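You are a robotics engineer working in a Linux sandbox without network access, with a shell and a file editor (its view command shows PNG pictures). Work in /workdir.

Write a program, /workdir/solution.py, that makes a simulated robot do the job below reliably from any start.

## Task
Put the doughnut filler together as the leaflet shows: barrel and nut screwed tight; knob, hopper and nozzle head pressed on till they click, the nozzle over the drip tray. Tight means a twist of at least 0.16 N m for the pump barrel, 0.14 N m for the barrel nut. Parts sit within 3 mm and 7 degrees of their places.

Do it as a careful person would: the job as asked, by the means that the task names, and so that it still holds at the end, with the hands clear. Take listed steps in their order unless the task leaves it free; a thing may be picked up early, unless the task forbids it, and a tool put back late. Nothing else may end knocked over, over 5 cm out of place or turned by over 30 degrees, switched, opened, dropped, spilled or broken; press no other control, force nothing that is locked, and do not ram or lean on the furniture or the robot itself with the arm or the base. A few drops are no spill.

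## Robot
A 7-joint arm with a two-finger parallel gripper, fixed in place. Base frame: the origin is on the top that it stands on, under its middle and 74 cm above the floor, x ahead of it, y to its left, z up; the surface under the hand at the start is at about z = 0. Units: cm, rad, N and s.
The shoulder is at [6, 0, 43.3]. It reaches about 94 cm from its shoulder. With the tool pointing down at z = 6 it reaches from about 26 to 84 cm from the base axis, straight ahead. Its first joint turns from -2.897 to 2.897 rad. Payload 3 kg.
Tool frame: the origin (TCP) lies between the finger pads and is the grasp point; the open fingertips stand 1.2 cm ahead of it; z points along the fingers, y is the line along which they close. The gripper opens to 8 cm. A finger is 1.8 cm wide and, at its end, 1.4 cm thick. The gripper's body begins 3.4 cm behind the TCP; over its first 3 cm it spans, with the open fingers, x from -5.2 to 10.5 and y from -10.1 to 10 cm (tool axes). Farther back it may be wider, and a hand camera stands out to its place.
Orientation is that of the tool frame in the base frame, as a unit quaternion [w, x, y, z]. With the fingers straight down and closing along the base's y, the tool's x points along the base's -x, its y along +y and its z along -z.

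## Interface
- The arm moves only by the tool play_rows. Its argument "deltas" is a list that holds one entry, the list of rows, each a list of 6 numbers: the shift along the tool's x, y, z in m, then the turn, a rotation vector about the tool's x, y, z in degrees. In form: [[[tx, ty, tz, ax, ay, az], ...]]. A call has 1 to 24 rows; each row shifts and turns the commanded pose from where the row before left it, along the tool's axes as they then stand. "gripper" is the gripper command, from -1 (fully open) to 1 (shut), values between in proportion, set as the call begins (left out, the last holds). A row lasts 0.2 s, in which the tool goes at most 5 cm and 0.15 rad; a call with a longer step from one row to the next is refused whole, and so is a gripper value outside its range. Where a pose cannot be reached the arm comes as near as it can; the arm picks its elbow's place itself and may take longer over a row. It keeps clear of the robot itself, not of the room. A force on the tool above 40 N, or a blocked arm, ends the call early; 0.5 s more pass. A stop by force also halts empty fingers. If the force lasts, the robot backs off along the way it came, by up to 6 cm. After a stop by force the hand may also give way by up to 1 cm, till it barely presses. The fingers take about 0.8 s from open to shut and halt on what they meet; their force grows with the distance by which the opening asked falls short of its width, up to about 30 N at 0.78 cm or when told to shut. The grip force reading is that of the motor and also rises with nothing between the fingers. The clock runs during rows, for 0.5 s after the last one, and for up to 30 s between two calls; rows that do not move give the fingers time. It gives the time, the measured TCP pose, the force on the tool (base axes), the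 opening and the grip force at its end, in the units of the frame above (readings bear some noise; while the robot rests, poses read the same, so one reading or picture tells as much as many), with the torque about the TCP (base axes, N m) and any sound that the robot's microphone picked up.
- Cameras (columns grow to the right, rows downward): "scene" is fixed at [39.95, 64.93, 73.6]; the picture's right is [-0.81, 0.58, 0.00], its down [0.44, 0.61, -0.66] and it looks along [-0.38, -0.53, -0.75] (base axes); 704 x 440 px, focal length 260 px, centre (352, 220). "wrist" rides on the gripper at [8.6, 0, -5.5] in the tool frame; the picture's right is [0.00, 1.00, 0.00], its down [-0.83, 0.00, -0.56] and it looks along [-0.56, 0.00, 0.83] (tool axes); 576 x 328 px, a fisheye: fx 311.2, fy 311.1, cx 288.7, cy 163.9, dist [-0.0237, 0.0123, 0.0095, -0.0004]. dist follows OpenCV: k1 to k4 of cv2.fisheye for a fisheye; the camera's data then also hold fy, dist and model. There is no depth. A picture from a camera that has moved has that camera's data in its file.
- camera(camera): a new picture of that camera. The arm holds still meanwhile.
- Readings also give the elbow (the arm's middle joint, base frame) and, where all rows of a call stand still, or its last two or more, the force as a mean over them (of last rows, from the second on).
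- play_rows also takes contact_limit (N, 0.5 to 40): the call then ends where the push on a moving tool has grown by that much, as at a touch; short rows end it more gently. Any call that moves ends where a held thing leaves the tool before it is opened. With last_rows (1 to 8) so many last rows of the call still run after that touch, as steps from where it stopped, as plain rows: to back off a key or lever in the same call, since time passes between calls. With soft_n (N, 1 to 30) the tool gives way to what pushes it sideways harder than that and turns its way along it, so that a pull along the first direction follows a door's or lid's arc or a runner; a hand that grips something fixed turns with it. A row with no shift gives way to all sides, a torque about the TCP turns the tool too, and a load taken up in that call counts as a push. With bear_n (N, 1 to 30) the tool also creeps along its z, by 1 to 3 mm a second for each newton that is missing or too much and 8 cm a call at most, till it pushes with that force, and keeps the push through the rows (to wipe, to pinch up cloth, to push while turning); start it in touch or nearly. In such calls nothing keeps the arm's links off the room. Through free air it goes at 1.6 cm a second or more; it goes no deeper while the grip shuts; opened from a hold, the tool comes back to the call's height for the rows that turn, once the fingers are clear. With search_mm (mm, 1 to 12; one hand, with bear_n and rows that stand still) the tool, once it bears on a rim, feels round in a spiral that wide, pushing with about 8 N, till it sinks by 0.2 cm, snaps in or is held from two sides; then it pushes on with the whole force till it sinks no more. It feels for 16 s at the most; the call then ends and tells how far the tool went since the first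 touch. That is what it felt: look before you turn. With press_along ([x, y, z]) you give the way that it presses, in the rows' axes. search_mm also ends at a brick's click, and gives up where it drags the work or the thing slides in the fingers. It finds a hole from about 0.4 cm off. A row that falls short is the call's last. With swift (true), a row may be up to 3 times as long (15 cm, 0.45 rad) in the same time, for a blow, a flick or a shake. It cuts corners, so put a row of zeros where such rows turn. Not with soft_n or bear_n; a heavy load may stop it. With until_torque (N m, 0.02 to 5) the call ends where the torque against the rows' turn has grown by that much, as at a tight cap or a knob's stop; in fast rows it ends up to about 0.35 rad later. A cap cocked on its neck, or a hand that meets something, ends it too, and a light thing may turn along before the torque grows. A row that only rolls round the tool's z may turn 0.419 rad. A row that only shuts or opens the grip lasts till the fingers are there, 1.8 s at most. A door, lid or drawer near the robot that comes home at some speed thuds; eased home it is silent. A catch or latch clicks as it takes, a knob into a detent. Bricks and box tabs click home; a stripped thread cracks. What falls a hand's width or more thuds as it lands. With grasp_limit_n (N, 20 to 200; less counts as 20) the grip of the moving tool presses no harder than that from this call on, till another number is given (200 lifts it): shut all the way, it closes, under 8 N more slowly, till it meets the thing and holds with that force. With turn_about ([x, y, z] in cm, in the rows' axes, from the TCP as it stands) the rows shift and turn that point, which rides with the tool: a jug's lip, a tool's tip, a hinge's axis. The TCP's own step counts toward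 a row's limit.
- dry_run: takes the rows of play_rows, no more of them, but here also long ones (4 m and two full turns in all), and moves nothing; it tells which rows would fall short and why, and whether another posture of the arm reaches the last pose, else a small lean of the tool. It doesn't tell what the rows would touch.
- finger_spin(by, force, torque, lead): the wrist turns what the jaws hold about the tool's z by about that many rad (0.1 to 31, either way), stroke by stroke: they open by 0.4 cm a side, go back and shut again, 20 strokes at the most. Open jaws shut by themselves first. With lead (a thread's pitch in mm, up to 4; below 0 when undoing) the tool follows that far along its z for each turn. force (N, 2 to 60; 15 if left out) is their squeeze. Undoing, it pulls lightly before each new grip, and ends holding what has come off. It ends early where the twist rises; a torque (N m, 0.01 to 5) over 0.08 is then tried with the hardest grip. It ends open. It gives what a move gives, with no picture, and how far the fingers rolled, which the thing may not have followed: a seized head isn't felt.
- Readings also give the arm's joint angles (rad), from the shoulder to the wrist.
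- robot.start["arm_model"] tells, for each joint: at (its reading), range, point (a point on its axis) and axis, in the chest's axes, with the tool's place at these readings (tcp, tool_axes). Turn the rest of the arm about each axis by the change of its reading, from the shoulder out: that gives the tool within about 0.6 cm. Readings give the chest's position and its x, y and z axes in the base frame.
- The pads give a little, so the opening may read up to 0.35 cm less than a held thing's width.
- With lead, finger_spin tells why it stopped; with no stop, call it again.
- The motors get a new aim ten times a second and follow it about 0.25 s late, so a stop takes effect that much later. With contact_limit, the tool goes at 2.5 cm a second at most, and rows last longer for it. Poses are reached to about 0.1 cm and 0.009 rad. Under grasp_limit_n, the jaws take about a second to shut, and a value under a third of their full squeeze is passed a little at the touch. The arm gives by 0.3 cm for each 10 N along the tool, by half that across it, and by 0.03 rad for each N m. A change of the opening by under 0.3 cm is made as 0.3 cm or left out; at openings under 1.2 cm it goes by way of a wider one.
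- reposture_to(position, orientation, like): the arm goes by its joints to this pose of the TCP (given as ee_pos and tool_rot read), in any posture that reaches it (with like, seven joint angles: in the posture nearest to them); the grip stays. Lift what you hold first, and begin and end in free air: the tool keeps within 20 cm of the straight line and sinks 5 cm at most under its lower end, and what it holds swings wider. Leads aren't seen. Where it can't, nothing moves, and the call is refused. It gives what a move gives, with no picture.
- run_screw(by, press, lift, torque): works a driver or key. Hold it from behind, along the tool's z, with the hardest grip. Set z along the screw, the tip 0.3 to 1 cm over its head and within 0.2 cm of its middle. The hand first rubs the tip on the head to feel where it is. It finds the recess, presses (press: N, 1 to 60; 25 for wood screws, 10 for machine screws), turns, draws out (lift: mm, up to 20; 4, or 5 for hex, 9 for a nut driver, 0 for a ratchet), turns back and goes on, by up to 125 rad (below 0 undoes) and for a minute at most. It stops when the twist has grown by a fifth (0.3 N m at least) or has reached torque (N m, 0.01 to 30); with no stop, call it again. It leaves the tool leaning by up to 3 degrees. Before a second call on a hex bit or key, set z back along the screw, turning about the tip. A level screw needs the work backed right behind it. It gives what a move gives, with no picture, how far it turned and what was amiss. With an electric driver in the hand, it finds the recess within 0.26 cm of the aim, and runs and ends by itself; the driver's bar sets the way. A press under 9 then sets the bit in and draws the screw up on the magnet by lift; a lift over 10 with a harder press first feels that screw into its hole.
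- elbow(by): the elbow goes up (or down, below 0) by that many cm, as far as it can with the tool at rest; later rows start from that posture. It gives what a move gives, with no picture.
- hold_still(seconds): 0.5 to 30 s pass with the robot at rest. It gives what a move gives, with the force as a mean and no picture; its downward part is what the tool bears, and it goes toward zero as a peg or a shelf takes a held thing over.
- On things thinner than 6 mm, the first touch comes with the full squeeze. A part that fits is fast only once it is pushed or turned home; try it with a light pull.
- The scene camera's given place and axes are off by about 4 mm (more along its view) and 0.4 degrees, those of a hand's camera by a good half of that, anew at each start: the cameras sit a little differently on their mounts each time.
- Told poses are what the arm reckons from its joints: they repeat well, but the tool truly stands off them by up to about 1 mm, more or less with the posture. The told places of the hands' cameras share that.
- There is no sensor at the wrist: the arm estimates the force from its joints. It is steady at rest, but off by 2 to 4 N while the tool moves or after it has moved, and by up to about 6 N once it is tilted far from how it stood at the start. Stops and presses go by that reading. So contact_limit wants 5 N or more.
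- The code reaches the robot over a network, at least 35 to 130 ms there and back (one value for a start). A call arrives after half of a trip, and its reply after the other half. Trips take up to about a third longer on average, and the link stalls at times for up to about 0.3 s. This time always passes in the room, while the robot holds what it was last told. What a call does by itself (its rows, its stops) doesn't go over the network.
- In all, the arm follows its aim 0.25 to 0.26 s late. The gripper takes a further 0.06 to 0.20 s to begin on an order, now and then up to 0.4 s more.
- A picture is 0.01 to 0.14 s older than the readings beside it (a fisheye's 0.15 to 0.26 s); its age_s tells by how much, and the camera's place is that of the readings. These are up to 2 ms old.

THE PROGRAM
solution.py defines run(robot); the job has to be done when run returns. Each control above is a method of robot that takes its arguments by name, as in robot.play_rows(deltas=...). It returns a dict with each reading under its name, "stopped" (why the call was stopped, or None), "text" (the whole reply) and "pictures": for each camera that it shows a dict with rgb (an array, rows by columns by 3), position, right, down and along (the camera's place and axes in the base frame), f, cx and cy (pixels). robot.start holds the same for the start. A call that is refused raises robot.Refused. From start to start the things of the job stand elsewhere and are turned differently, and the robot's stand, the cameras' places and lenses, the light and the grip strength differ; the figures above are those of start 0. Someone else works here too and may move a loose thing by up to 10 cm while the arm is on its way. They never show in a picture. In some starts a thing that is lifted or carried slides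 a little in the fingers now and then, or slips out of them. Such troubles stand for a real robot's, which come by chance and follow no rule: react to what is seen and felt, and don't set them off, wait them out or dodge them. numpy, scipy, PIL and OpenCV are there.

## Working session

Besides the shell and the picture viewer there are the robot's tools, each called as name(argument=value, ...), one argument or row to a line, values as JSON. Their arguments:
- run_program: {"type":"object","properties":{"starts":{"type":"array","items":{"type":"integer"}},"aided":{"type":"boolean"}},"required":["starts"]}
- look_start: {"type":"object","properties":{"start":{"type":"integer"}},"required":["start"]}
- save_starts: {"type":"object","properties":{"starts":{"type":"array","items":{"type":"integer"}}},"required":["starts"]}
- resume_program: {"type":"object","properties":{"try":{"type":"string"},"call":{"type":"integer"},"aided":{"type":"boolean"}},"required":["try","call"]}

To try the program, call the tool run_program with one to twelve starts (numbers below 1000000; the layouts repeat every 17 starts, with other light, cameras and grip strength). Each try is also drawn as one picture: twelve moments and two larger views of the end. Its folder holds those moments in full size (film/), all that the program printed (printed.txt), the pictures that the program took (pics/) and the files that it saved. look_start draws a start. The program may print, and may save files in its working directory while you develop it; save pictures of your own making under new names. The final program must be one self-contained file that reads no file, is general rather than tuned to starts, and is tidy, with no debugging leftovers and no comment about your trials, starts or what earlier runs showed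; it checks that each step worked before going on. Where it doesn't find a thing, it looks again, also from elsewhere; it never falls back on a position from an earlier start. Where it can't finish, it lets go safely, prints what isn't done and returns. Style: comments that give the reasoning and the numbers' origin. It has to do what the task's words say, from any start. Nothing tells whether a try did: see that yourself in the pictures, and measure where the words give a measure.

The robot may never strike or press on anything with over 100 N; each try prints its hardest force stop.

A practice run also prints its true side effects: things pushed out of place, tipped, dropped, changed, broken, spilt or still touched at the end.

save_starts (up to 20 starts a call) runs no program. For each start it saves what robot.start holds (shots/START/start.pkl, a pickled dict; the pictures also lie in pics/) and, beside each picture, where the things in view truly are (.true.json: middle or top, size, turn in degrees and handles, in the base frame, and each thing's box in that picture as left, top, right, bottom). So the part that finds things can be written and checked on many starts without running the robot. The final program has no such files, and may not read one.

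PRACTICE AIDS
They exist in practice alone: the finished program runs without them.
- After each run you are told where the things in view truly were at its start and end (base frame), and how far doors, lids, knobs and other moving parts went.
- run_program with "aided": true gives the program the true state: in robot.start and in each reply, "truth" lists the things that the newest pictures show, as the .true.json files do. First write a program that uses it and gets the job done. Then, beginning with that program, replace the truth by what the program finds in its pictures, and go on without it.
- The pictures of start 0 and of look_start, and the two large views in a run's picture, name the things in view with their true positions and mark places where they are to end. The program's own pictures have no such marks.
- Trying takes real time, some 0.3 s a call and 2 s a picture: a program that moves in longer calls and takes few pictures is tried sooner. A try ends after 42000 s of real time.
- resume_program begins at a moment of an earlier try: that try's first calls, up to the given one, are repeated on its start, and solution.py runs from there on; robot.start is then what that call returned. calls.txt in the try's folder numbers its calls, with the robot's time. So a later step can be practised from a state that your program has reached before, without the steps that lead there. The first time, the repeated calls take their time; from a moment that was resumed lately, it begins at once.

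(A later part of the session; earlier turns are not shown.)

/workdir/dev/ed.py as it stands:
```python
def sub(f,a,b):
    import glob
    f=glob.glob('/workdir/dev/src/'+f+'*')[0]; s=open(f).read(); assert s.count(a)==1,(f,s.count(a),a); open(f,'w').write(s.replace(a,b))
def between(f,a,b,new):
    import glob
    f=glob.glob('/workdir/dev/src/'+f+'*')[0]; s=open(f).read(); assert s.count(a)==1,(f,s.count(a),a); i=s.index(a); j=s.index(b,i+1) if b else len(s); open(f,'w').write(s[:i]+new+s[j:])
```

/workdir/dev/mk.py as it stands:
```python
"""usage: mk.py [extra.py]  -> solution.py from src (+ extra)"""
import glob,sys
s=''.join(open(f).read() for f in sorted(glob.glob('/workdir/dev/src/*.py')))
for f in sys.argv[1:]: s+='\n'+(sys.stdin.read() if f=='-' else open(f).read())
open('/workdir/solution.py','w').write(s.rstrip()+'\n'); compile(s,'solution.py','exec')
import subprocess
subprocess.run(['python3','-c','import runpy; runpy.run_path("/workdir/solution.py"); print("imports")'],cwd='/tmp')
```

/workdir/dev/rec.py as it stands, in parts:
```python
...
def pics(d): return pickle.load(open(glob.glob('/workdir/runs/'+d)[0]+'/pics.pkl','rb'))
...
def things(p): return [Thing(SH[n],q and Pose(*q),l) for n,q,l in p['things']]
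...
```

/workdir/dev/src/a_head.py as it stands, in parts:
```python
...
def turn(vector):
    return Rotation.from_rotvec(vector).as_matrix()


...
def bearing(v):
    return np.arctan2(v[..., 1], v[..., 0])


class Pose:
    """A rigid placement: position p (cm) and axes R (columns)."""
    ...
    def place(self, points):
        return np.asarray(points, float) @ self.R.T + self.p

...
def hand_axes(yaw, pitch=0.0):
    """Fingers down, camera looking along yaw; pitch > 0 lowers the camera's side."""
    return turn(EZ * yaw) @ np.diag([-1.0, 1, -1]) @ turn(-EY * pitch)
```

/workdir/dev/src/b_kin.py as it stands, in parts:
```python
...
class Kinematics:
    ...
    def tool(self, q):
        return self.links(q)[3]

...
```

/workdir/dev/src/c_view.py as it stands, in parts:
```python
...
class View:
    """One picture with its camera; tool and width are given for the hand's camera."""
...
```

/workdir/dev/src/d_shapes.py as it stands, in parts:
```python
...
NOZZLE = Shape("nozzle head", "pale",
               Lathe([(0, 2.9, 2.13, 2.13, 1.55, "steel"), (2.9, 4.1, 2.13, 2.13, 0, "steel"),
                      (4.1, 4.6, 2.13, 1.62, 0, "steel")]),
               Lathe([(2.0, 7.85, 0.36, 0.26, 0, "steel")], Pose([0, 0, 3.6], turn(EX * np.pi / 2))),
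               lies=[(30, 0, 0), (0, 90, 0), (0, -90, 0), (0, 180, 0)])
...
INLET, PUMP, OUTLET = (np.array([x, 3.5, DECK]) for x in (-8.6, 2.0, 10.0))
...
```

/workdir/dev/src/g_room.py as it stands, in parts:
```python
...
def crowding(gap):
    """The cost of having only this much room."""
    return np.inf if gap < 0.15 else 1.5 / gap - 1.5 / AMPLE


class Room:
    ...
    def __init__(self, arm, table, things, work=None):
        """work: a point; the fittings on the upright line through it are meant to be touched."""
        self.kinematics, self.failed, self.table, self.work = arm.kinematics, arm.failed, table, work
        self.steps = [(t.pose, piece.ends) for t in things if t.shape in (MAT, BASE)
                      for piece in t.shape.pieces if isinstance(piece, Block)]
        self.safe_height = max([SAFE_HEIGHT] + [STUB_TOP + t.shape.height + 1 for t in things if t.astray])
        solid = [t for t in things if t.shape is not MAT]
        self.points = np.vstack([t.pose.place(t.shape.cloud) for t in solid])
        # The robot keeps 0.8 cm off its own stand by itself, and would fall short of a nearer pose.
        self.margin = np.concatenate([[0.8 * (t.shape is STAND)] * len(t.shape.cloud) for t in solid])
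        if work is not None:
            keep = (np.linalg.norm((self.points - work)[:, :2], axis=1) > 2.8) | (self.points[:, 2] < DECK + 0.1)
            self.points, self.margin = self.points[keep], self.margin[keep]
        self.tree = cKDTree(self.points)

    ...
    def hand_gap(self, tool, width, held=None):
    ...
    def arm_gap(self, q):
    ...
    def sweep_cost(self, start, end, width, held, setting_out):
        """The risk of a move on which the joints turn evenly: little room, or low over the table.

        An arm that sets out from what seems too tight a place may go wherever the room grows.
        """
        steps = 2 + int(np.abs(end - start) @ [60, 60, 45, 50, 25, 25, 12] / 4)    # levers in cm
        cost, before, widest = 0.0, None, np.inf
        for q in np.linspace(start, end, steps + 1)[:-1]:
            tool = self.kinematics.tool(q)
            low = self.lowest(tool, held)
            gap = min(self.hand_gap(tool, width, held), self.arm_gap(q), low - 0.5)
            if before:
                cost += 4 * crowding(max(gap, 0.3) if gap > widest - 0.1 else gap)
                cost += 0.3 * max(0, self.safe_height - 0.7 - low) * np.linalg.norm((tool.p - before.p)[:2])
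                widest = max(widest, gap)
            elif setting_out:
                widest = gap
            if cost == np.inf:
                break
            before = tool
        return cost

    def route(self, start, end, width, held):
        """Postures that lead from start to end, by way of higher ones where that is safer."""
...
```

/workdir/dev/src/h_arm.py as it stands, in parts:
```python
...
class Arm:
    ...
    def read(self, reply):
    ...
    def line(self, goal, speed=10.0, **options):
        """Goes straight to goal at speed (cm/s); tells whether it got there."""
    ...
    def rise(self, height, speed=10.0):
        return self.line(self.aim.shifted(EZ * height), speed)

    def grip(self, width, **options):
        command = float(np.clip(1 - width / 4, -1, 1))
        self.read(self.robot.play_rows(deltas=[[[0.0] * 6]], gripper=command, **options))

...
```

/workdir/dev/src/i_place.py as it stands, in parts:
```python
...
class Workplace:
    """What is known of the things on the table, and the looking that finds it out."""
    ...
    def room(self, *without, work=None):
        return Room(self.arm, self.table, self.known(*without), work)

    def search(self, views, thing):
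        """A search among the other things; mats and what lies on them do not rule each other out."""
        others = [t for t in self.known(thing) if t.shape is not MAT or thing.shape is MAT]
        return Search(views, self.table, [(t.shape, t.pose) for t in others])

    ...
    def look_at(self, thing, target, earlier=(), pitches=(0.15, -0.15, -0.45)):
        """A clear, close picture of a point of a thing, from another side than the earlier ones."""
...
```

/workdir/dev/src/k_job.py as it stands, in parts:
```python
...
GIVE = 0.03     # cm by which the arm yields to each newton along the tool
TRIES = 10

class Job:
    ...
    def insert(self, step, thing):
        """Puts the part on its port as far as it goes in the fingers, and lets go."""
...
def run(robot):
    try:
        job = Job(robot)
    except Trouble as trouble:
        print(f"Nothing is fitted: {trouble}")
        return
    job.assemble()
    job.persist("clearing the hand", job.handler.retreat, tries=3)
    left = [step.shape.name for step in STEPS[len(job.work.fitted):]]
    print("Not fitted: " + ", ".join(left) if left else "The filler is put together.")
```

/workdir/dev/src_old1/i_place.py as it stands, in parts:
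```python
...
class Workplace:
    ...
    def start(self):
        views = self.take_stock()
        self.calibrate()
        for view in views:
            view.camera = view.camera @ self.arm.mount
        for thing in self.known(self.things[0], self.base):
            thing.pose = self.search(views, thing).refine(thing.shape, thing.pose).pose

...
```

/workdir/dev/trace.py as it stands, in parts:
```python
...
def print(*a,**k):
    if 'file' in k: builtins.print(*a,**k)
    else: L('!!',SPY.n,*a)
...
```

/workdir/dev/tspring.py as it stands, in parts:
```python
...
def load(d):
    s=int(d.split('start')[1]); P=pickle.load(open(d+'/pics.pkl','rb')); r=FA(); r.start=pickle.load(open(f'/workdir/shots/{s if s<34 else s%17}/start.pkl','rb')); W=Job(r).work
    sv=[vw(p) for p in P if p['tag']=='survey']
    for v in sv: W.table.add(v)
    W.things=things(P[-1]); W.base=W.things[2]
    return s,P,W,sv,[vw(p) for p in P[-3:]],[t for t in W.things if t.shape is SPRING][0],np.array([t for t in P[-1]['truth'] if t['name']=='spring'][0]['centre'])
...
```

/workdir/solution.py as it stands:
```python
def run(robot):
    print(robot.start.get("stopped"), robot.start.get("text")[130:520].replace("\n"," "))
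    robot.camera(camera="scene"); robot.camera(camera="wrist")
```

View /workdir/a.png

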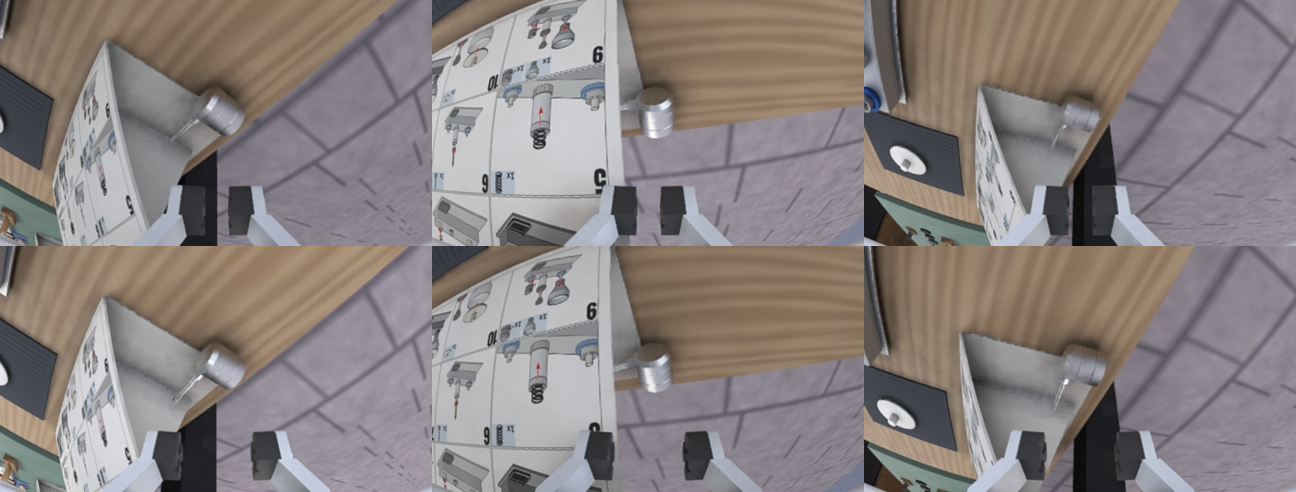

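```bash
cd /workdir && python3 dev/mk.py >/dev/null && grep -n "LEAFLET =" -A8 dev/src/d_shapes.py | cut -c1-150; cat > dev/tsw.py <<'E'
import sys,pickle,numpy as np
sys.path.insert(0,'/workdir'); from solution import *
import solution as S
np.set_printoptions(suppress=True,precision=2,linewidth=200)
st=pickle.load(open('/workdir/shots/0/start.pkl','rb'))
P=pickle.load(open('/workdir/runs/060_start408/pics.pkl','rb'))
class R: start=st; Refused=Exception
arm=Arm(R); W=Workplace(arm)
for p in P[:16]: W.table.add(View(p,Pose(p['p'],p['R']),p['width']))
p=[p for p in P if p['step']==11][0]
for t,(n,po,lo) in zip(W.things,p['things']): t.pose=po and Pose(*po); t.loose=lo
L=W.things[1]; c=L.pose.place(L.shape.cloud); print('leaflet',(c.min(0)+c.max(0))/2,c.min(0),c.max(0),np.degrees(bearing(L.pose.R[:,0])),len(c))
print([ (t['centre'],t['size']) for q in P for t in q['truth'] or [] if t['name']=='leaflet'][0])
noz=[t for t in W.things if t.shape is NOZZLE][0]; noz.pose=Pose([67,6,0]); arm.width=2.25
def travel(room,ap):
    for q in room.route(arm.joints,ap.posture,arm.width,None):
        qs=np.linspace(arm.joints,q,60); g=[room.hand_gap(arm.kinematics.tool(x),arm.width) for x in qs]; a=[room.arm_gap(x) for x in qs]
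        print('  leg',q,'hand %.1f at'%min(g),arm.kinematics.tool(qs[np.argmin(g)]).p,'arm %.1f'%min(a)); arm.joints=q
    arm.pose=ap.top
class V: pass
def look():
    v=V(); v.camera=arm.pose@arm.camera; print('cam',v.camera.p); return v
arm.travel=travel; arm.look=look
for rep in range(2):
    vs=[]
    for i in range(3): vs.append(W.look_at(noz,np.array([67,6,2.5]),vs))
    vs=[]
    if not rep:
        for port in (INLET,OUTLET): vs.append(W.look_at(W.base,W.base.pose.place(port),vs))
E
python3 dev/tsw.py
```

```text
202:LEAFLET = Shape("leaflet", "pale",
203-                Block([-21, 0, 0], [21, 0.3, 30.2], "white", Pose([0, -9.65, 0.2], turn(-EX * 0.52))),
204-                Block([-21, -9.4, 0], [21, 9.65, 0.2], "white"), step=1.2)
205-MAT = Shape("drying mat", "dark", Block([-12.5, -13.5, 0], [12.5, 13.5, 0.5], "rubber"), step=1.2)
206-# The robot's own stand in the base frame: plate, pedestal, the column under the shoulder (as wide
207-# as the robot takes it to be), and the camera pole on the plate's corner.
208-PLATE = Block([-21, -13.5, 7.3], [14.2, 21.5, 10], "black")
209-STAND = Shape("stand", "black", PLATE,
210-              Lathe([(0, 7.5, 12.5, 12.5, 0, "steel"), (7.5, 20, 10, 10, 0, "white")]),
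leaflet [ 61.14 -13.9   13.28] [ 51.47 -34.94   0.02] [70.81  7.14 26.55] -89.94866074610688 3256
([61.4, -14.0, 13.3], [42.0, 19.3, 26.5])
  leg [ 0.18 -0.1   0.12  2.58 -0.22  0.62  1.35] hand 3.0 at [ 54.41 -13.14  25.75] arm 3.0
  leg [ 0.29  0.45 -0.05  2.19 -0.26  0.45  1.35] hand 1.7 at [61.35 12.81 18.23] arm 3.0
cam [55.24 20.02 22.33]
  leg [ 0.18 -0.1   0.12  2.58 -0.22  0.62  1.35] hand 1.7 at [61.35 12.81 18.23] arm 3.0
  leg [ 0.28  0.53 -0.02  2.04 -0.26  0.58  1.7 ] hand 1.4 at [64.02 14.33 18.23] arm 3.0
cam [60.75 23.19 22.33]
  leg [ 0.24 -0.45  0.    2.65  0.    0.94  1.7 ] hand 1.4 at [64.02 14.33 18.23] arm 3.0
  leg [-0.07  0.19  0.06  2.49  0.19  0.34 -0.71] hand 3.0 at [43.29  9.2  38.73] arm 3.0
cam [47.63 -5.18 26.74]
  leg [ 0.7  -0.12 -0.06  2.47  0.05  1.24  0.09] hand 3.0 at [55.79 -0.41 22.64] arm 3.0
  leg [0.47 0.16 0.17 2.52 0.03 0.91 0.09] hand 2.3 at [34.84 22.54 20.23] arm 3.0
cam [30.12 19.75 28.95]
  leg [ 0.01 -0.45  0.    2.65  0.    0.94  0.44] hand 2.3 at [34.84 22.54 20.23] arm 3.0
  leg [-0.34  0.29 -0.06  2.77 -2.06 -0.19  0.44] hand 3.0 at [44.41  0.47 38.73] arm 3.0
cam [29.07 -8.58 18.43]
  leg [ 0.15  0.08  0.12  2.12 -0.19  0.89  1.25] hand 2.7 at [41.88 -1.86 15.46] arm 3.0
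  leg [ 0.29  0.45 -0.05  2.19 -0.26  0.45  1.35] hand 1.7 at [61.35 12.81 18.23] arm 3.0
cam [55.24 20.02 22.33]
  leg [ 0.18 -0.1   0.12  2.58 -0.22  0.62  1.35] hand 1.7 at [61.35 12.81 18.23] arm 3.0
  leg [ 0.28  0.53 -0.02  2.04 -0.26  0.58  1.7 ] hand 1.4 at [64.02 14.33 18.23] arm 3.0
cam [60.75 23.19 22.33]
  leg [ 0.24 -0.45  0.    2.65  0.    0.94  1.7 ] hand 1.4 at [64.02 14.33 18.23] arm 3.0
  leg [-0.07  0.19  0.06  2.49  0.19  0.34 -0.71] hand 3.0 at [43.29  9.2  38.73] arm 3.0
cam [47.63 -5.18 26.74]
```

```bash
cd /workdir && python3 - <<'E'
exec(open('dev/ed.py').read())
sub('g','''        self.margin = np.concatenate([[0.8 * (t.shape is STAND)] * len(t.shape.cloud) for t in solid])
''','''        # The leaflet is placed only from afar and is easily nudged: its top gets 1.3 cm more room.
        self.margin = np.concatenate([0.8 * (t.shape is STAND) + 0.05 * t.shape.cloud[:, 2] * (t.shape is LEAFLET)
                                      for t in solid])
''')
sub('g','''        steps = 2 + int(np.abs(end - start) @ [60, 60, 45, 50, 25, 25, 12] / 4)    # levers in cm
        cost, before, widest = 0.0, None, np.inf
        for q in np.linspace(start, end, steps + 1)[:-1]:
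            tool''','''        length = np.abs(end - start) @ [60, 60, 45, 50, 25, 25, 12]     # levers in cm
        cost, gone, stride, before, widest = 0.0, 0.0, 0.0, None, np.inf
        while gone < length and cost < np.inf:
            q = start + (end - start) * gone / length
            tool''')
sub('g','cost += 4 * crowding(','cost += stride * crowding(')
sub('g','''            if cost == np.inf:
                break
            before = tool
''','''            before, stride = tool, 1 + max(gap, 0)      # too short for a corner to be passed unseen
            gone += stride
''')
sub('k','TRIES = 10','TRIES = 12')
E
python3 dev/mk.py; time python3 dev/tsw.py | cut -c1-100 | head -17 | tail -15
```

```text
imports
  leg [ 0.24 -0.45  0.    2.65  0.    0.94  1.7 ] hand 3.0 at [ 54.41 -13.14  25.75] arm 3.0
  leg [ 0.28  0.53 -0.02  2.04 -0.26  0.58  1.7 ] hand 1.2 at [64.02 14.33 18.23] arm 3.0
cam [60.75 23.19 22.33]
  leg [ 0.36 -0.38 -0.03  2.74 -0.19  0.7   1.  ] hand 1.2 at [64.02 14.33 18.23] arm 3.0
  leg [ 0.29  0.23 -0.04  2.42 -0.25  0.4   1.  ] hand 3.0 at [43.86 11.79 34.64] arm 3.0
cam [47.63 17.19 26.74]
  leg [-0.07  0.19  0.06  2.49  0.19  0.34 -0.71] hand 2.5 at [55.79 -0.41 22.64] arm 3.0
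cam [47.63 -5.18 26.74]
  leg [ 0.7  -0.12 -0.06  2.47  0.05  1.24  0.09] hand 2.5 at [55.79 -0.41 22.64] arm 3.0
  leg [0.47 0.16 0.17 2.52 0.03 0.91 0.09] hand 2.3 at [34.84 22.54 20.23] arm 3.0
cam [30.12 19.75 28.95]
  leg [ 0.01 -0.45  0.    2.65  0.    0.94  0.44] hand 2.3 at [34.84 22.54 20.23] arm 3.0
  leg [-0.34  0.29 -0.06  2.77 -2.06 -0.19  0.44] hand 3.0 at [44.41  0.47 38.73] arm 3.0
cam [29.07 -8.58 18.43]
  leg [ 0.01 -0.3   0.    2.2  -2.06 -0.19  0.44] hand 3.0 at [32.26  0.31 14.33] arm 3.0
real	0m8.533s
user	0m8.533s
sys	0m0.172s
```

```bash
cd /workdir && grep -nE '.{121,}' dev/src/*.py | cut -c1-80; python3 dev/mk.py dev/dbg.py dev/trace.py; du -sh runs; df -h /workdir | tail -1
```

```text
imports
7.1G	runs
/dev/vda        252G  8.6G   73G  11% /
```

run_program(
  starts=[409,410,411,412,413,414,415,416,417],
  aided=true,
)

```text
start 409: the program ran to its end; ended at 1132 s after 575 calls; force stops 0; side effects: none; picture: runs/066_start409/film.png
truly, at the start (base frame, cm): filler base middle [37.2, 9.3, 3.7], turned -42.0 degrees; valve middle [37.8, -9.3, 1.8], turned -63.0 degrees; seal ring middle [11.0, 47.9, 1.0], turned -73.0 degrees; valve middle [68.2, -14.4, 2.3], turned -46.0 degrees; seal ring middle [3.4, 34.6, 1.0], turned -42.0 degrees; hopper lid middle [63.7, -22.6, 2.2], turned -116.0 degrees; spring middle [49.4, 17.8, 2.6], turned -30.0 degrees; piston middle [60.2, -6.7, 5.0], turned -25.0 degrees; dose ring middle [45.9, -7.3, 1.1], turned 141.0 degrees; hopper middle [22.2, 40.9, 6.0], turned 137.0 degrees; nozzle head middle [32.8, 38.9, 2.8], turned 133.0 degrees; pump barrel middle [40.5, -34.5, 2.0], turned -39.0 degrees; barrel nut middle [49.2, -17.7, 1.2], turned 120.0 degrees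; pump knob middle [20.5, 1.5, 1.5], turned -142.0 degrees; leaflet middle [76.3, 10.2, 13.3], turned -45.0 degrees
truly, at the end (base frame, cm): filler base middle [37.2, 9.3, 3.7], turned -42.0 degrees; seal ring middle [46.9, 5.4, 5.7], turned -101.0 degrees; seal ring middle [33.1, 17.9, 5.7], turned -101.0 degrees; hopper lid middle [33.0, 17.7, 18.1], turned -98.0 degrees; spring middle [41.0, 10.9, 9.0], turned 102.0 degrees; piston middle [40.9, 10.7, 16.0], turned -7.0 degrees; dose ring middle [40.9, 10.7, 14.9], turned -38.0 degrees; hopper middle [33.0, 17.8, 11.6], turned 49.0 degrees; nozzle head middle [44.9, 3.3, 8.4], turned -43.0 degrees; pump barrel middle [40.9, 10.7, 9.5], turned 153.0 degrees; barrel nut middle [40.9, 10.7, 13.5], turned 90.0 degrees; pump knob middle [40.9, 10.7, 21.0], turned -64.0 degrees; drying mat middle [15.7, 36.3, 0.3], turned -42.0 degrees

start 410: the program ran to its end; ended at 1830 s after 896 calls; force stops 0; side effects: none; picture: runs/066_start410/film.png
truly, at the start (base frame, cm): filler base middle [37.0, 2.6, 3.7], turned -38.0 degrees; valve middle [43.4, 28.6, 1.8], turned -175.0 degrees; seal ring middle [24.1, 21.0, 1.0], turned 142.0 degrees; valve middle [43.0, -24.1, 2.3], turned 74.0 degrees; seal ring middle [30.3, 25.2, 1.0], turned -141.0 degrees; hopper lid middle [65.6, -30.4, 2.2], turned 74.0 degrees; spring middle [22.9, -11.4, 2.6], turned -10.0 degrees; piston middle [32.6, -17.2, 4.5], turned -104.0 degrees; dose ring middle [58.6, -21.4, 1.1], turned -83.0 degrees; hopper middle [21.9, 35.3, 6.0], turned 56.0 degrees; nozzle head middle [-5.8, 29.8, 2.3], turned -161.0 degrees; pump barrel middle [44.1, 15.3, 2.0], turned -58.0 degrees; barrel nut middle [54.1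, -11.5, 1.3], turned -16.0 degrees; pump knob middle [11.3, 29.7, 2.0], turned 66.0 degrees; leaflet middle [73.5, 3.7, 13.3], turned -44.0 degrees
truly, at the end (base frame, cm): filler base middle [37.0, 2.6, 3.7], turned -38.0 degrees; seal ring middle [32.2, 10.7, 5.7], turned 179.0 degrees; seal ring middle [47.0, -0.6, 5.7], turned 31.0 degrees; hopper lid middle [32.2, 10.7, 18.1], turned -68.0 degrees; piston middle [40.6, 4.2, 16.0], turned -112.0 degrees; dose ring middle [40.6, 4.2, 14.9], turned -36.0 degrees; hopper middle [32.2, 10.7, 11.6], turned -41.0 degrees; nozzle head middle [45.2, -2.9, 8.4], turned -37.0 degrees; pump barrel middle [40.6, 4.2, 9.5], turned -113.0 degrees; barrel nut middle [40.6, 4.2, 13.5], turned -25.0 degrees; pump knob middle [40.6, 4.2, 21.0], turned -167.0 degrees; drying mat middle [16.2, 24.2, 0.3], turned -45.0 degrees

start 411: the program ran to its end; ended at 1224 s after 652 calls; force stops 0; side effects: none; picture: runs/066_start411/film.png
truly, at the start (base frame, cm): filler base middle [38.2, 3.6, 3.7], turned -54.0 degrees; valve middle [42.0, 18.7, 1.8], turned -143.0 degrees; seal ring middle [8.4, 38.8, 0.8], turned 121.0 degrees; valve middle [72.2, -25.8, 1.8], turned 176.0 degrees; seal ring middle [39.2, 33.1, 0.5], turned 56.0 degrees; hopper lid middle [76.8, -16.5, 2.2], turned -154.0 degrees; spring middle [47.9, 21.0, 2.6], turned -156.0 degrees; piston middle [29.7, -13.7, 4.5], turned 114.0 degrees; dose ring middle [52.9, -24.0, 1.0], turned -67.0 degrees; hopper middle [50.5, 36.5, 5.5], turned -36.0 degrees; nozzle head middle [21.1, 34.7, 2.8], turned -146.0 degrees; pump barrel middle [62.2, -16.5, 2.5], turned 40.0 degrees; barrel nut middle [54.2, -13.0, 1.3], turned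 -21.0 degrees; pump knob middle [24.1, 46.8, 1.5], turned 36.0 degrees; leaflet middle [79.4, 6.4, 13.3], turned -46.0 degrees; drying mat middle [16.6, 27.7, 0.3], turned -53.0 degrees
truly, at the end (base frame, cm): filler base middle [38.2, 3.6, 3.7], turned -54.0 degrees; seal ring middle [46.9, -2.3, 5.7], turned 138.0 degrees; seal ring middle [35.9, 12.7, 5.7], turned -128.0 degrees; hopper lid middle [35.9, 12.7, 18.1], turned -69.0 degrees; spring middle [42.1, 4.2, 9.0], turned -88.0 degrees; piston middle [42.2, 4.2, 16.0], turned 165.0 degrees; dose ring middle [42.2, 4.1, 14.9], turned -91.0 degrees; hopper middle [35.9, 12.7, 11.6], turned 149.0 degrees; nozzle head middle [44.6, -4.0, 8.4], turned -52.0 degrees; pump barrel middle [42.1, 4.2, 9.5], turned 36.0 degrees; barrel nut middle [42.1, 4.2, 13.5], turned -6.0 degrees; pump knob middle [42.2, 4.2, 21.0], turned -3.0 degrees; drying mat middle [16.6, 27.7, 0.3], turned -53.0 degrees

start 412: the program ran to its end; ended at 1145 s after 569 calls; force stops 0; side effects: none; picture: runs/066_start412/film.png
truly, at the start (base frame, cm): filler base middle [34.0, 9.1, 3.7], turned -41.0 degrees; valve middle [13.7, 51.7, 0.8], turned 46.0 degrees; seal ring middle [9.9, 25.5, 1.0], turned -45.0 degrees; valve middle [58.6, -4.6, 2.3], turned -163.0 degrees; seal ring middle [-2.9, 38.6, 0.5], turned 132.0 degrees; hopper lid middle [73.3, -12.4, 2.2], turned -156.0 degrees; spring middle [50.6, 16.9, 2.6], turned 22.0 degrees; piston middle [64.4, -7.4, 5.0], turned -162.0 degrees; dose ring middle [28.8, -17.7, 0.6], turned 10.0 degrees; hopper middle [25.2, 37.3, 6.0], turned -51.0 degrees; nozzle head middle [40.4, 23.5, 2.3], turned 59.0 degrees; pump barrel middle [54.7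, 0.2, 2.5], turned 32.0 degrees; barrel nut middle [34.9, -26.3, 0.8], turned -86.0 degrees; pump knob middle [17.0, 43.3, 2.0], turned -170.0 degrees; drying mat middle [16.6, 32.2, 0.3], turned -45.0 degrees; leaflet middle [74.5, 12.3, 13.3], turned -45.0 degrees
truly, at the end (base frame, cm): filler base middle [34.0, 9.1, 3.7], turned -41.0 degrees; seal ring middle [29.8, 17.5, 5.7], turned -116.0 degrees; seal ring middle [43.8, 5.3, 5.7], turned 47.0 degrees; hopper lid middle [29.8, 17.6, 18.1], turned 163.0 degrees; spring middle [37.8, 10.5, 9.0], turned -154.0 degrees; piston middle [37.7, 10.6, 16.0], turned -150.0 degrees; dose ring middle [37.8, 10.5, 14.9], turned 64.0 degrees; hopper middle [29.7, 17.5, 11.6], turned 162.0 degrees; nozzle head middle [41.9, 3.1, 8.4], turned -40.0 degrees; pump barrel middle [37.7, 10.6, 9.5], turned -2.0 degrees; barrel nut middle [37.7, 10.6, 13.5], turned -33.0 degrees; pump knob middle [37.7, 10.6, 21.0], turned 118.0 degrees; drying mat middle [16.6, 32.2, 0.3], turned -45.0 degrees

start 413: the program ran to its end; ended at 1166 s after 598 calls; force stops 1, the hardest at 72 N; side effects: none; picture: runs/066_start413/film.png
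truly, at the start (base frame, cm): filler base middle [32.1, 19.5, 3.7], turned -86.0 degrees; valve middle [37.2, 49.1, 2.3], turned -150.0 degrees; seal ring middle [32.0, 39.0, 1.0], turned 60.0 degrees; valve middle [30.3, -18.2, 2.3], turned -47.0 degrees; seal ring middle [52.0, 47.8, 0.5], turned 132.0 degrees; hopper lid middle [41.7, -10.4, 2.2], turned -176.0 degrees; spring middle [22.2, -26.6, 2.6], turned -128.0 degrees; piston middle [28.4, 0.6, 5.0], turned 131.0 degrees; dose ring middle [17.5, 14.2, 0.6], turned 148.0 degrees; hopper middle [37.1, 59.7, 6.0], turned 109.0 degrees; nozzle head middle [51.6, 37.2, 2.3], turned -81.0 degrees; pump barrel middle [26.9, -8.7, 2.5], turned 33.0 degrees; barrel nut middle [44.3, -20.9, 1.3], turned -126.0 degrees; pump knob middle [48.8, 29.2, 1.5], turned 128.0 degrees; drying mat middle [34.5, -9.0, 0.3], turned -90.0 degrees; leaflet middle [60.2, -0.4, 13.3], turned -93.0 degrees
truly, at the end (base frame, cm): filler base middle [32.1, 19.5, 3.7], turned -86.0 degrees; seal ring middle [36.3, 9.9, 5.7], turned 18.0 degrees; seal ring middle [35.1, 28.5, 5.7], turned -15.0 degrees; hopper lid middle [35.1, 28.5, 18.1], turned 172.0 degrees; piston middle [35.7, 17.9, 16.0], turned -112.0 degrees; dose ring middle [35.7, 17.9, 14.9], turned -161.0 degrees; hopper middle [35.1, 28.5, 11.6], turned 22.0 degrees; nozzle head middle [33.4, 9.7, 8.4], turned -87.0 degrees; barrel nut middle [35.7, 17.9, 13.5], turned 22.0 degrees; pump knob middle [35.7, 17.9, 21.0], turned 102.0 degrees; drying mat middle [26.3, 48.3, 0.3], turned -87.0 degrees; leaflet middle [60.2, -0.4, 13.3], turned -93.0 degrees; drying mat middle [34.5, -9.0, 0.3], turned -90.0 degrees

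start 414: the program ran to its end; ended at 1231 s after 619 calls; force stops 0; side effects: none; picture: runs/066_start414/film.png
truly, at the start (base frame, cm): filler base middle [43.8, -3.5, 3.7], turned 140.0 degrees; valve middle [47.8, 14.5, 1.8], turned -116.0 degrees; seal ring middle [17.0, 11.3, 1.0], turned -45.0 degrees; valve middle [71.5, -9.7, 0.8], turned -51.0 degrees; seal ring middle [6.3, 28.4, 0.5], turned -62.0 degrees; hopper lid middle [79.7, -29.7, 2.2], turned 101.0 degrees; spring middle [56.6, -49.0, 2.6], turned -159.0 degrees; piston middle [38.4, -16.3, 4.5], turned -35.0 degrees; dose ring middle [65.7, -34.6, 1.1], turned 149.0 degrees; hopper middle [35.0, 32.4, 3.8], turned -82.0 degrees; nozzle head middle [32.3, 16.8, 2.8], turned -55.0 degrees; pump barrel middle [64.4, -9.7, 2.0], turned 123.0 degrees; barrel nut middle [41.9, -25.1, 0.8], turned -81.0 degrees; pump knob middle [33.0, -11.9, 1.5], turned -40.0 degrees; drying mat middle [68.5, -28.3, 0.3], turned -45.0 degrees
truly, at the end (base frame, cm): filler base middle [43.7, -3.5, 3.7], turned 140.0 degrees; seal ring middle [34.0, 0.1, 5.7], turned -116.0 degrees; seal ring middle [48.3, -11.9, 5.7], turned -166.0 degrees; hopper lid middle [48.1, -11.8, 18.1], turned -90.0 degrees; spring middle [40.0, -5.2, 9.0], turned -115.0 degrees; piston middle [40.2, -5.1, 16.0], turned 49.0 degrees; dose ring middle [40.1, -5.1, 14.9], turned -21.0 degrees; hopper middle [48.2, -11.8, 11.6], turned 78.0 degrees; nozzle head middle [35.7, 2.4, 8.4], turned 142.0 degrees; pump barrel middle [40.1, -5.0, 9.5], turned -101.0 degrees; barrel nut middle [40.1, -5.0, 13.5], turned -51.0 degrees; pump knob middle [40.2, -5.1, 21.0], turned 73.0 degrees; drying mat middle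 [68.7, -28.7, 0.3], turned -45.0 degrees; leaflet middle [84.8, -6.2, 13.3], turned -46.0 degrees

start 415: the program ran to its end; ended at 118 s after 68 calls; force stops 0; side effects: none; picture: runs/066_start415/film.png
truly, at the start (base frame, cm): filler base middle [46.7, -1.4, 3.7], turned -45.0 degrees; valve middle [23.3, 43.0, 1.8], turned -143.0 degrees; seal ring middle [52.8, 13.2, 0.5], turned -85.0 degrees; valve middle [66.0, -32.5, 2.3], turned 9.0 degrees; seal ring middle [7.6, 30.7, 0.5], turned -137.0 degrees; hopper lid middle [76.5, -27.7, 2.2], turned 131.0 degrees; spring middle [60.6, 7.6, 2.6], turned -89.0 degrees; piston middle [55.2, -39.9, 4.5], turned -61.0 degrees; dose ring middle [37.6, -9.9, 0.6], turned -21.0 degrees; hopper middle [33.2, 23.0, 6.0], turned -27.0 degrees; nozzle head middle [57.2, 26.9, 2.3], turned -136.0 degrees; pump barrel middle [64.2, -9.6, 2.5], turned -122.0 degrees; barrel nut middle [66.0, -22.2, 1.3], turned -86.0 degrees; pump knob middle [38.8, 33.1, 1.5], turned 89.0 degrees; drying mat middle [64.5, -23.1, 0.3], turned -45.0 degrees; drying mat middle [26.2, 19.4, 0.3], turned -48.0 degrees
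truly, at the end (base frame, cm): filler base middle [46.7, -1.4, 3.7], turned -45.0 degrees; valve middle [23.3, 43.0, 1.8], turned -143.0 degrees; seal ring middle [52.8, 13.2, 0.5], turned -85.0 degrees; valve middle [43.0, 7.3, 7.0], turned -82.0 degrees; seal ring middle [7.6, 30.7, 0.5], turned -137.0 degrees; hopper lid middle [76.5, -27.7, 2.2], turned 131.0 degrees; spring middle [60.6, 7.6, 2.6], turned -89.0 degrees; piston middle [55.2, -39.9, 4.5], turned -61.0 degrees; dose ring middle [37.6, -9.9, 0.6], turned -21.0 degrees; hopper middle [33.2, 23.0, 6.0], turned -27.0 degrees; nozzle head middle [57.2, 26.9, 2.3], turned -136.0 degrees; pump barrel middle [65.4, -10.4, 2.5], turned -34.0 degrees; barrel nut middle [66.0, -22.2, 1.3], turned -86.0 degrees; pump knob middle [38.8, 33.1, 1.5], turned 89.0 degrees; drying mat middle [26.2, 19.4, 0.3], turned -48.0 degrees; drying mat middle [64.5, -23.1, 0.3], turned -45.0 degrees

start 416: the program ran to its end; ended at 1156 s after 562 calls; force stops 0; side effects: none; picture: runs/066_start416/film.png
truly, at the start (base frame, cm): filler base middle [33.2, 7.5, 3.7], turned -47.0 degrees; valve middle [41.9, 25.4, 1.8], turned 17.0 degrees; seal ring middle [7.1, 25.4, 1.0], turned -39.0 degrees; valve middle [54.5, -22.9, 2.3], turned -65.0 degrees; seal ring middle [-2.9, 39.5, 0.5], turned 115.0 degrees; hopper lid middle [56.8, -5.7, 2.2], turned 30.0 degrees; spring middle [39.4, 30.3, 2.6], turned -170.0 degrees; piston middle [44.8, 21.7, 4.5], turned -16.0 degrees; dose ring middle [29.2, -16.2, 0.6], turned 125.0 degrees; hopper middle [12.8, 47.6, 6.0], turned -177.0 degrees; nozzle head middle [25.6, 38.6, 3.0], turned -16.0 degrees; pump barrel middle [50.7, 14.2, 2.0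], turned 32.0 degrees; barrel nut middle [59.3, -19.4, 1.3], turned 125.0 degrees; pump knob middle [22.7, -4.2, 1.5], turned -162.0 degrees; drying mat middle [58.6, -9.5, 0.3], turned -48.0 degrees; leaflet middle [74.5, 12.3, 13.3], turned -45.0 degrees
truly, at the end (base frame, cm): filler base middle [33.1, 7.5, 3.7], turned -47.0 degrees; seal ring middle [29.7, 16.3, 5.7], turned -117.0 degrees; seal ring middle [42.5, 2.8, 5.7], turned 128.0 degrees; hopper lid middle [29.5, 16.3, 18.1], turned 104.0 degrees; spring middle [36.9, 8.7, 9.0], turned -41.0 degrees; piston middle [36.9, 8.6, 16.0], turned -48.0 degrees; dose ring middle [36.9, 8.5, 14.9], turned -166.0 degrees; hopper middle [29.7, 16.3, 11.6], turned 86.0 degrees; nozzle head middle [40.4, 0.8, 8.4], turned -46.0 degrees; pump barrel middle [36.9, 8.6, 9.5], turned 28.0 degrees; barrel nut middle [36.9, 8.6, 13.5], turned 169.0 degrees; pump knob middle [36.9, 8.6, 21.0], turned -133.0 degrees; drying mat middle [13.1, 32.7, 0.3], turned -39.0 degrees

start 417: the program ran to its end; ended at 1172 s after 622 calls; force stops 1, the hardest at 40 N; side effects: none; picture: runs/066_start417/film.png
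truly, at the start (base frame, cm): filler base middle [37.3, 32.4, 3.7], turned 2.0 degrees; valve middle [46.5, 46.2, 1.8], turned -11.0 degrees; seal ring middle [-0.6, 38.7, 1.0], turned 71.0 degrees; valve middle [51.3, 16.9, 1.8], turned -67.0 degrees; seal ring middle [-6.5, 30.3, 0.9], turned -11.0 degrees; hopper lid middle [78.7, 37.5, 2.2], turned 18.0 degrees; spring middle [61.4, 21.6, 3.1], turned 166.0 degrees; piston middle [76.1, 8.7, 4.5], turned 63.0 degrees; dose ring middle [68.2, 31.2, 1.1], turned -90.0 degrees; hopper middle [16.9, 50.3, 5.5], turned 166.0 degrees; nozzle head middle [19.6, 62.9, 2.3], turned -123.0 degrees; pump barrel middle [64.4, 40.2, 2.5], turned 135.0 degrees; barrel nut middle [66.1, 12.1, 0.8], turned 167.0 degrees; pump knob middle [28.2, 48.9, 1.5], turned -91.0 degrees; drying mat middle [68.2, 34.9, 0.3], turned 0.0 degrees
truly, at the end (base frame, cm): filler base middle [37.3, 32.4, 3.7], turned 2.0 degrees; seal ring middle [28.5, 35.6, 5.7], turned -17.0 degrees; seal ring middle [47.1, 36.3, 5.7], turned -88.0 degrees; hopper lid middle [28.4, 35.6, 18.1], turned -145.0 degrees; spring middle [38.9, 36.1, 9.0], turned -178.0 degrees; piston middle [39.1, 36.0, 16.0], turned 20.0 degrees; dose ring middle [39.0, 36.0, 14.9], turned -53.0 degrees; hopper middle [28.4, 35.6, 11.6], turned 21.0 degrees; nozzle head middle [47.1, 33.4, 8.5], turned 1.0 degrees; pump barrel middle [39.0, 35.9, 9.5], turned 107.0 degrees; barrel nut middle [39.0, 35.9, 13.5], turned -120.0 degrees; pump knob middle [39.1, 36.0, 21.0], turned -150.0 degrees; drying mat middle [6.0, 28.3, 0.3], turned -7.0 degrees
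```

```bash
cd /workdir && ./sm 066 | sed -E 's/feel [^|]*\|//g; s/The filler is put together//' | cut -c1-700; grep -B2 -A1 "passed its limit" runs/066*/all.txt | sed -E 's/ q \[.*//; s/runs.066_start//; s/.all.txt//; s/the force on the tool passed its//; s/\(the readings.*stop\)//; s/, /,/g' | cut -c1-260
```

```text
066_start409: !! 567 .|END 13 567 1132.0|
066_start410: !! 332 piston: it slipped out of the fingers|!! 653 hopper: it slipped out of the fingers|!! 739 nozzle head: it slipped out of the fingers|!! 888 .|END 13 888 1829.9|
066_start411: !! 111 seal ring: it is no longer where it was seen|!! 161 seal ring: it slipped out of the fingers|!! 200 seal ring: the arm did not get through: stopped in row 7: the held thing left the tool; the commanded pose is now the measured one|!! 647 .|END 13 647 1224.1|
066_start412: !! 563 .|END 13 563 1144.6|
066_start413: !! 272 piston: it slipped out of the fingers|!! 591 .|END 13 591 1166.2|
066_start414: !! 56 valve: it slipped out of the fingers|!! 611 .|END 13 611 1230.9|
066_start415: CRASH .insert(step, thing)
    ~~~~~~~~~~~^^^^^^^^^^^^^
  File "solution.py", line 1876, in insert
    plan = self.handler.fetch(thing, goal, height)
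  File "solution.py", line 1789, in fetch
    work.locate(thing)
    ~~~~~~~~~~~^^^^^^^
  File "solution.py", line 1453, in locate
    best = max(best, self.inspect(thing, guess), key=lambda f: f.score)
                     ~~~~~~~~~~~~^^^^^^^^^^^^^^
  File "solution.py", line 2117, in g
    o=f(s,*a,**k); fn(s,o,*a,**k); return o
                   ~~^^^^^^^^^^^^

066_start416: !! 228 spring: it slipped out of the fingers|!! 552 .|END 13 552 1155.9|
066_start417: !! 617 .|END 13 617 1171.6|
413-126 play_r {'contact_limit': 10} t220.5 p[35.12,28.41,11.05] F[-1.3,3.0,0.3] Mz-0.03 w3.43/0  
413-127 play_r {'contact_limit': 31} t225.9 p[35.11,28.46,7.88] F[-5.8,-1.2,15.6] Mz-0.02 w3.43/0  
413:128 play_r {'contact_limit': 31} t227.4 p[35.17,28.53,7.31] F[-0.1,1.6,6.3] Mz0.04 w3.43/0 stopped in row 5:  limit at 72 N  
413-129 play_r  t228.8 p[35.11,28.46,8.8] F[-2.4,1.4,-1.0] Mz-0.11 w3.43/0  
--
417-581 play_r  t1106.8 p[47.03,36.29,13.65] F[0.7,2.1,-1.8] Mz0.2 w4.29/41  
417-582 play_r {'contact_limit': 6} t1110.8 p[47.07,36.26,10.03] F[1.9,3.3,-8.9] Mz0.24 w4.29/41 stopped in row 17: touch 
417:583 play_r {'bear_n': 28,'press_along': [0.12172349768059113,0.002084569984990281,0.9847604543283308]} t1112.2 p[47.06,36.27,9.46] F[0.3,1.9,-5.3] Mz0.22 w4.29/41 stopped in row 5:  limit at 40 N  {'heard': 'snap'}
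417-584 play_r {'gripper': -0.34750000000000014} t1113.2 p[47.07,36.27,9.47] F[0.1,1.0,-2.4] Mz0.16 w5.4/0  
```

```bash
cd /workdir && cat > dev/x_press.py <<'E'
import re
def job(r):
    r.step=-1
    r.start=dict(r.start); r.start['pictures']={c:r.r.camera(camera=c)['pictures'][c] for c in('wrist',)}
    arm=Arm(r); top=arm.pose; rng=np.random.default_rng(1)
    def at(z,d=0,yaw=0): return Pose([*(top.p[:2]+d),z],turn(EZ*yaw)@top.R)
    def spike():
        m=re.search(r'limit at (\d+)',arm.stopped); return int(m.group(1)) if m else 0
    for z in (8.2,7.8,7.4,7.1,6.95,6.8,6.65):
        arm.line(at(z),0.8,contact_limit=31); L('first',z,arm.pose.p[2],r.o['contact_force'][2],spike())
    res={}
    for rep in range(30):
        for F,w in CONDS:
            d=rng.normal(0,0.06,2); yaw=rng.uniform(-0.4,0.4)
            arm.line(at(8.0,d,yaw))
            if abs(arm.width-w)>0.1: arm.grip(w+0.5); arm.grip(w)
            arm.line(at(7.4-GIVE*F,d,yaw),0.8,contact_limit=F+3+10*(F<20)); a=spike(); z=arm.pose.p[2]; f=r.o['contact_force'][2]
            arm.rise(1.5,2.0); b=spike()
            if b: arm.rise(1.0,2.0)
            res.setdefault((F,w),[]).append((a,b,z,f))
    for k,v in res.items():
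        v=np.array(v); L(k,'down',v[v[:,0]>0,0],'up',v[v[:,1]>0,1],'z %.2f F %.0f'%(v[:,2].mean(),v[:,3].mean()))
E
echo "CONDS=[(28,3.4),(20,3.4),(12,3.4),(28,3.8),(28,3.2)]" | python3 dev/mk.py dev/dbg.py dev/x_press.py -; tail -12 runs/066_start415/all.txt | sed -E 's/, /,/g' | cut -c1-170 | tail -5; grep -v '^ *[~^]' runs/066_start415/log.txt | head -22 | cut -c1-110 | tail -14
```

```text
imports
64 play_r  t115.2 p[42.91,7.14,16.19] F[0.3,1.6,0.5] Mz-0.06 w2.2/0   q [ 0.09  0.17  0.08  2.78 -0.06  0.19 -2.38]
65 repost  t116.4 p[45.31,5.83,16.97] F[0.7,1.3,-0.5] Mz0.15 w2.2/0   q [ 0.07  0.19  0.07  2.64  0.19  0.43 -2.66]
66 camera 27 
67 repost  t118.3 p[44.78,9.31,16.96] F[-0.5,0.5,-0.2] Mz-0.03 w2.2/0   q [-0.39  0.24  0.57  2.62 -0.51  0.49 -3.37]
68 camera 28 
 pick 58 lean0 cost 0.0 0.0 0.1 w1.1 to [42.95  7.28  5.2 ]
  hand 26 err[ 0.01  0.11 -0.05] tilt0/1
  shows 26 filler base True 0.81 0.05 err[-0.16  0.12  0.4 ] tilt0/0
  rel 62 [42.99  7.31  5.2 ] [-0.7, 0.7, 0.1] 
  sight 28 valve 0.60 -0.02 err[-0.06 -0.01 -0.  ] tilt0/0
== 68 valve 118.3
CRASH .insert(step, thing)
  File "solution.py", line 1876, in insert
    plan = self.handler.fetch(thing, goal, height)
  File "solution.py", line 1789, in fetch
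    work.locate(thing)
  File "solution.py", line 1453, in locate
    best = max(best, self.inspect(thing, guess), key=lambda f: f.score)
  File "solution.py", line 2117, in g
```

resume_program(
  try="066_start413",
  call=126,
)

```text
start 413: the program ran to its end; ended at 1122 s after 645 calls; force stops 17, the hardest at 70 N; side effects: none; picture: runs/067_start413/film.png
truly, at the start (base frame, cm): filler base middle [32.1, 19.5, 3.7], turned -86.0 degrees; valve middle [37.2, 49.1, 2.3], turned -150.0 degrees; seal ring middle [32.0, 39.0, 1.0], turned 60.0 degrees; valve middle [30.3, -18.2, 2.3], turned -47.0 degrees; seal ring middle [52.0, 47.8, 0.5], turned 132.0 degrees; hopper lid middle [41.7, -10.4, 2.2], turned -176.0 degrees; spring middle [22.2, -26.6, 2.6], turned -128.0 degrees; piston middle [28.4, 0.6, 5.0], turned 131.0 degrees; dose ring middle [17.5, 14.2, 0.6], turned 148.0 degrees; hopper middle [37.1, 59.7, 6.0], turned 109.0 degrees; nozzle head middle [51.6, 37.2, 2.3], turned -81.0 degrees; pump barrel middle [26.9, -8.7, 2.5], turned 33.0 degrees; barrel nut middle [44.3, -20.9, 1.3], turned -126.0 degrees; pump knob middle [48.8, 29.2, 1.5], turned 128.0 degrees; drying mat middle [34.5, -9.0, 0.3], turned -90.0 degrees; leaflet middle [60.2, -0.4, 13.3], turned -93.0 degrees
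truly, at the end (base frame, cm): filler base middle [32.1, 19.5, 3.7], turned -86.0 degrees; valve middle [35.1, 28.5, 7.0], turned 38.0 degrees; seal ring middle [32.0, 39.0, 1.0], turned 60.0 degrees; valve middle [36.3, 10.0, 7.0], turned 3.0 degrees; seal ring middle [35.1, 28.6, 5.7], turned -16.0 degrees; hopper lid middle [41.7, -10.4, 2.2], turned -176.0 degrees; piston middle [28.4, 0.6, 5.0], turned 131.0 degrees; dose ring middle [17.5, 14.2, 0.6], turned 148.0 degrees; hopper middle [37.1, 59.7, 6.0], turned 109.0 degrees; nozzle head middle [51.6, 37.2, 2.3], turned -81.0 degrees; pump barrel middle [26.9, -8.7, 2.5], turned 34.0 degrees; barrel nut middle [44.3, -20.9, 1.3], turned -126.0 degrees; pump knob middle [48.8, 29.2, 1.5], turned 128.0 degrees; drying mat middle [26.3, 48.3, 0.3], turned -87.0 degrees; leaflet middle [60.2, -0.4, 13.3], turned -93.0 degrees; drying mat middle [34.5, -9.0, 0.3], turned -90.0 degrees
```

```bash
cd /workdir && cat runs/067*/log.txt
```

```text
first 8.2 8.82 14.6 0
first 7.8 8.48 15.5 0
first 7.4 8.03 15.2 0
first 7.1 7.8 15.7 0
first 6.95 7.54 16.3 0
first 6.8 7.44 16.1 0
first 6.65 7.31 17.2 0
(28, 3.4) down [40. 51. 40. 40.] up [40. 40. 40.] z 7.31 F 21
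(20, 3.4) down [] up [] z 7.31 F 15
(12, 3.4) down [40. 40.] up [40.] z 7.32 F 11
(28, 3.8) down [40. 70.] up [40. 55. 40. 44.] z 7.30 F 21
(28, 3.2) down [] up [40.] z 7.31 F 25
```

```bash
cd /workdir && grep "passed its limit" runs/067*/all.txt | sed -E 's/ q \[.*//; s/the force on the tool passed its limit//; s/\(the readings.*stop\)//; s/, /,/g; s/play_r//; s/contact_limit//; s/stopped in//; s/t[0-9.]+ p//; s/Mz[-0-9.]+//' | cut -c1-100; grep -n "^SEAL" -A2 dev/src/d_shapes.py | cut -c1-160; grep -n "def finger_boxes" -A12 dev/src/*.py | cut -d- -f3- | cut -c1-140
```

```text
63   [35.17,28.41,7.32] F[-0.1,0.8,1.7]  w3.83/0  row 4:  at 40 N  
69   [35.0,28.39,7.32] F[-1.6,2.1,-0.2]  w3.23/0  row 4:  at 40 N  
128   [35.11,28.51,7.35] F[-2.7,2.7,0.3]  w3.83/0  row 4:  at 55 N  
139   [35.19,28.57,7.32] F[-3.7,1.1,-1.0]  w3.43/0  row 4:  at 40 N  
166  {'': 25} [35.06,28.49,7.34] F[0.4,1.8,0.7]  w3.43/0  row 6:  at 40 N  
193   [35.06,28.38,7.32] F[-3.2,-0.2,-0.8]  w3.83/0  row 4:  at 40 N  
230  {'': 25} [35.26,28.46,7.43] F[0.0,2.3,0.8]  w3.43/0  row 6:  at 40 N  
362   [35.02,28.56,7.31] F[-2.2,0.8,2.6]  w3.83/0  row 4:  at 44 N  
372  {'': 31} [35.19,28.39,7.34] F[0.7,1.2,1.2]  w3.43/0  row 6:  at 40 N  
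383  {'': 31} [35.08,28.41,7.35] F[-0.6,0.5,0.0]  w3.83/0  row 6:  at 40 N  
442   [35.2,28.49,7.33] F[-1.1,0.5,0.7]  w3.43/0  row 3:  at 40 N  
447  {'': 31} [35.12,28.5,7.32] F[-0.5,1.9,1.1]  w3.83/0  row 9:  at 70 N  
457  {'': 31} [35.06,28.38,7.34] F[-0.8,2.2,-0.7]  w3.43/0  row 8:  at 51 N  
479   [35.1,28.55,7.32] F[-0.5,1.9,1.0]  w3.43/0  row 4:  at 40 N  
500  {'': 31} [35.12,28.48,7.33] F[-2.1,0.9,1.0]  w3.43/0  row 6:  at 40 N  
521  {'': 31} [35.18,28.42,7.31] F[-2.0,2.1,-0.2]  w3.43/0  row 5:  at 40 N  
543   [35.13,28.36,7.31] F[-2.1,-0.4,3.4]  w3.43/0  row 4:  at 40 N  
159:SEAL = Shape("seal ring", "blue", Lathe([(0, 0.9, 2.3, 2.3, 1.55, "blue")]),
160-             step=0.4, lies=[(0, 90, 0)], symmetric=True)
161-BARREL = Shape("pump barrel", "pale",
dev/src/c_view.py:3:def finger_boxes(width):
    """Both fingers at this opening, as (low, high) corners in the tool frame.

    The tip's size is the data sheet's; the crank behind it was measured in the scene camera.
    """
    one = np.array([[[-0.9, 0.0, -0.7], [0.9, 1.4, 1.2]],
                    [[-1.0, 0.8, -1.5], [1.0, 2.0, -0.7]],
                    [[-1.05, 0.8, -3.7], [1.05, 2.65, -1.5]]]) + EY * width / 2
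    return np.concatenate([one, np.sort(one * [1, -1, 1], axis=1)])


# Palm, flange with its handle and plug, the box on the palm's back, and the camera's stalk.
HAND_BOXES = np.array([[[-2.0, -10.2, -10.5], [2.0, 10.2, -3.4]],
```

```bash
cd /workdir && cat > dev/x_press.py <<'E'
import re
def job(r):
    r.step=-1
    r.start=dict(r.start); r.start['pictures']={c:r.r.camera(camera=c)['pictures'][c] for c in('wrist',)}
    arm=Arm(r); top=arm.pose; rng=np.random.default_rng(2); y0=bearing(-top.R[:,0])
    def at(z,d=0,yaw=0,lean=0): return Pose([*(top.p[:2]+d),z-1.2],hand_axes(y0+yaw,lean))@Pose([-PAD*np.sign(lean),0,-1.2])
    def spike():
        m=re.search(r'limit at (\d+)',arm.stopped); return int(m.group(1)) if m else 0
    arm.line(at(6.6),0.8,contact_limit=31); arm.rise(1.5,2.0)
    res={}
    for rep in range(60):
        for F,l in CONDS:
            d=rng.normal(0,0.06,2); yaw=rng.uniform(-0.4,0.4)
            arm.line(at(8.0,d,yaw,l))
            arm.line(at(7.4-GIVE*F,d,yaw,l),0.8,contact_limit=F+3); a=spike(); z=arm.pose.p[2]-at(7.4,d,yaw,l).p[2]; f=r.o['contact_force'][2]
            arm.rise(1.5,2.0); b=spike()
            if b: arm.rise(1.0,2.0)
            res.setdefault((F,l),[]).append((a,b,z,f))
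    for k,v in res.items():
        v=np.array(v); L(k,'down',v[v[:,0]>0,0],'up',v[v[:,1]>0,1],'z %.2f F %.0f'%(v[:,2].mean(),v[:,3].mean()))
E
echo "CONDS=[(28,0),(28,.06),(28,-.06),(28,.15),(28,-.15)]" | python3 dev/mk.py dev/dbg.py dev/x_press.py -
```

```text
imports
```

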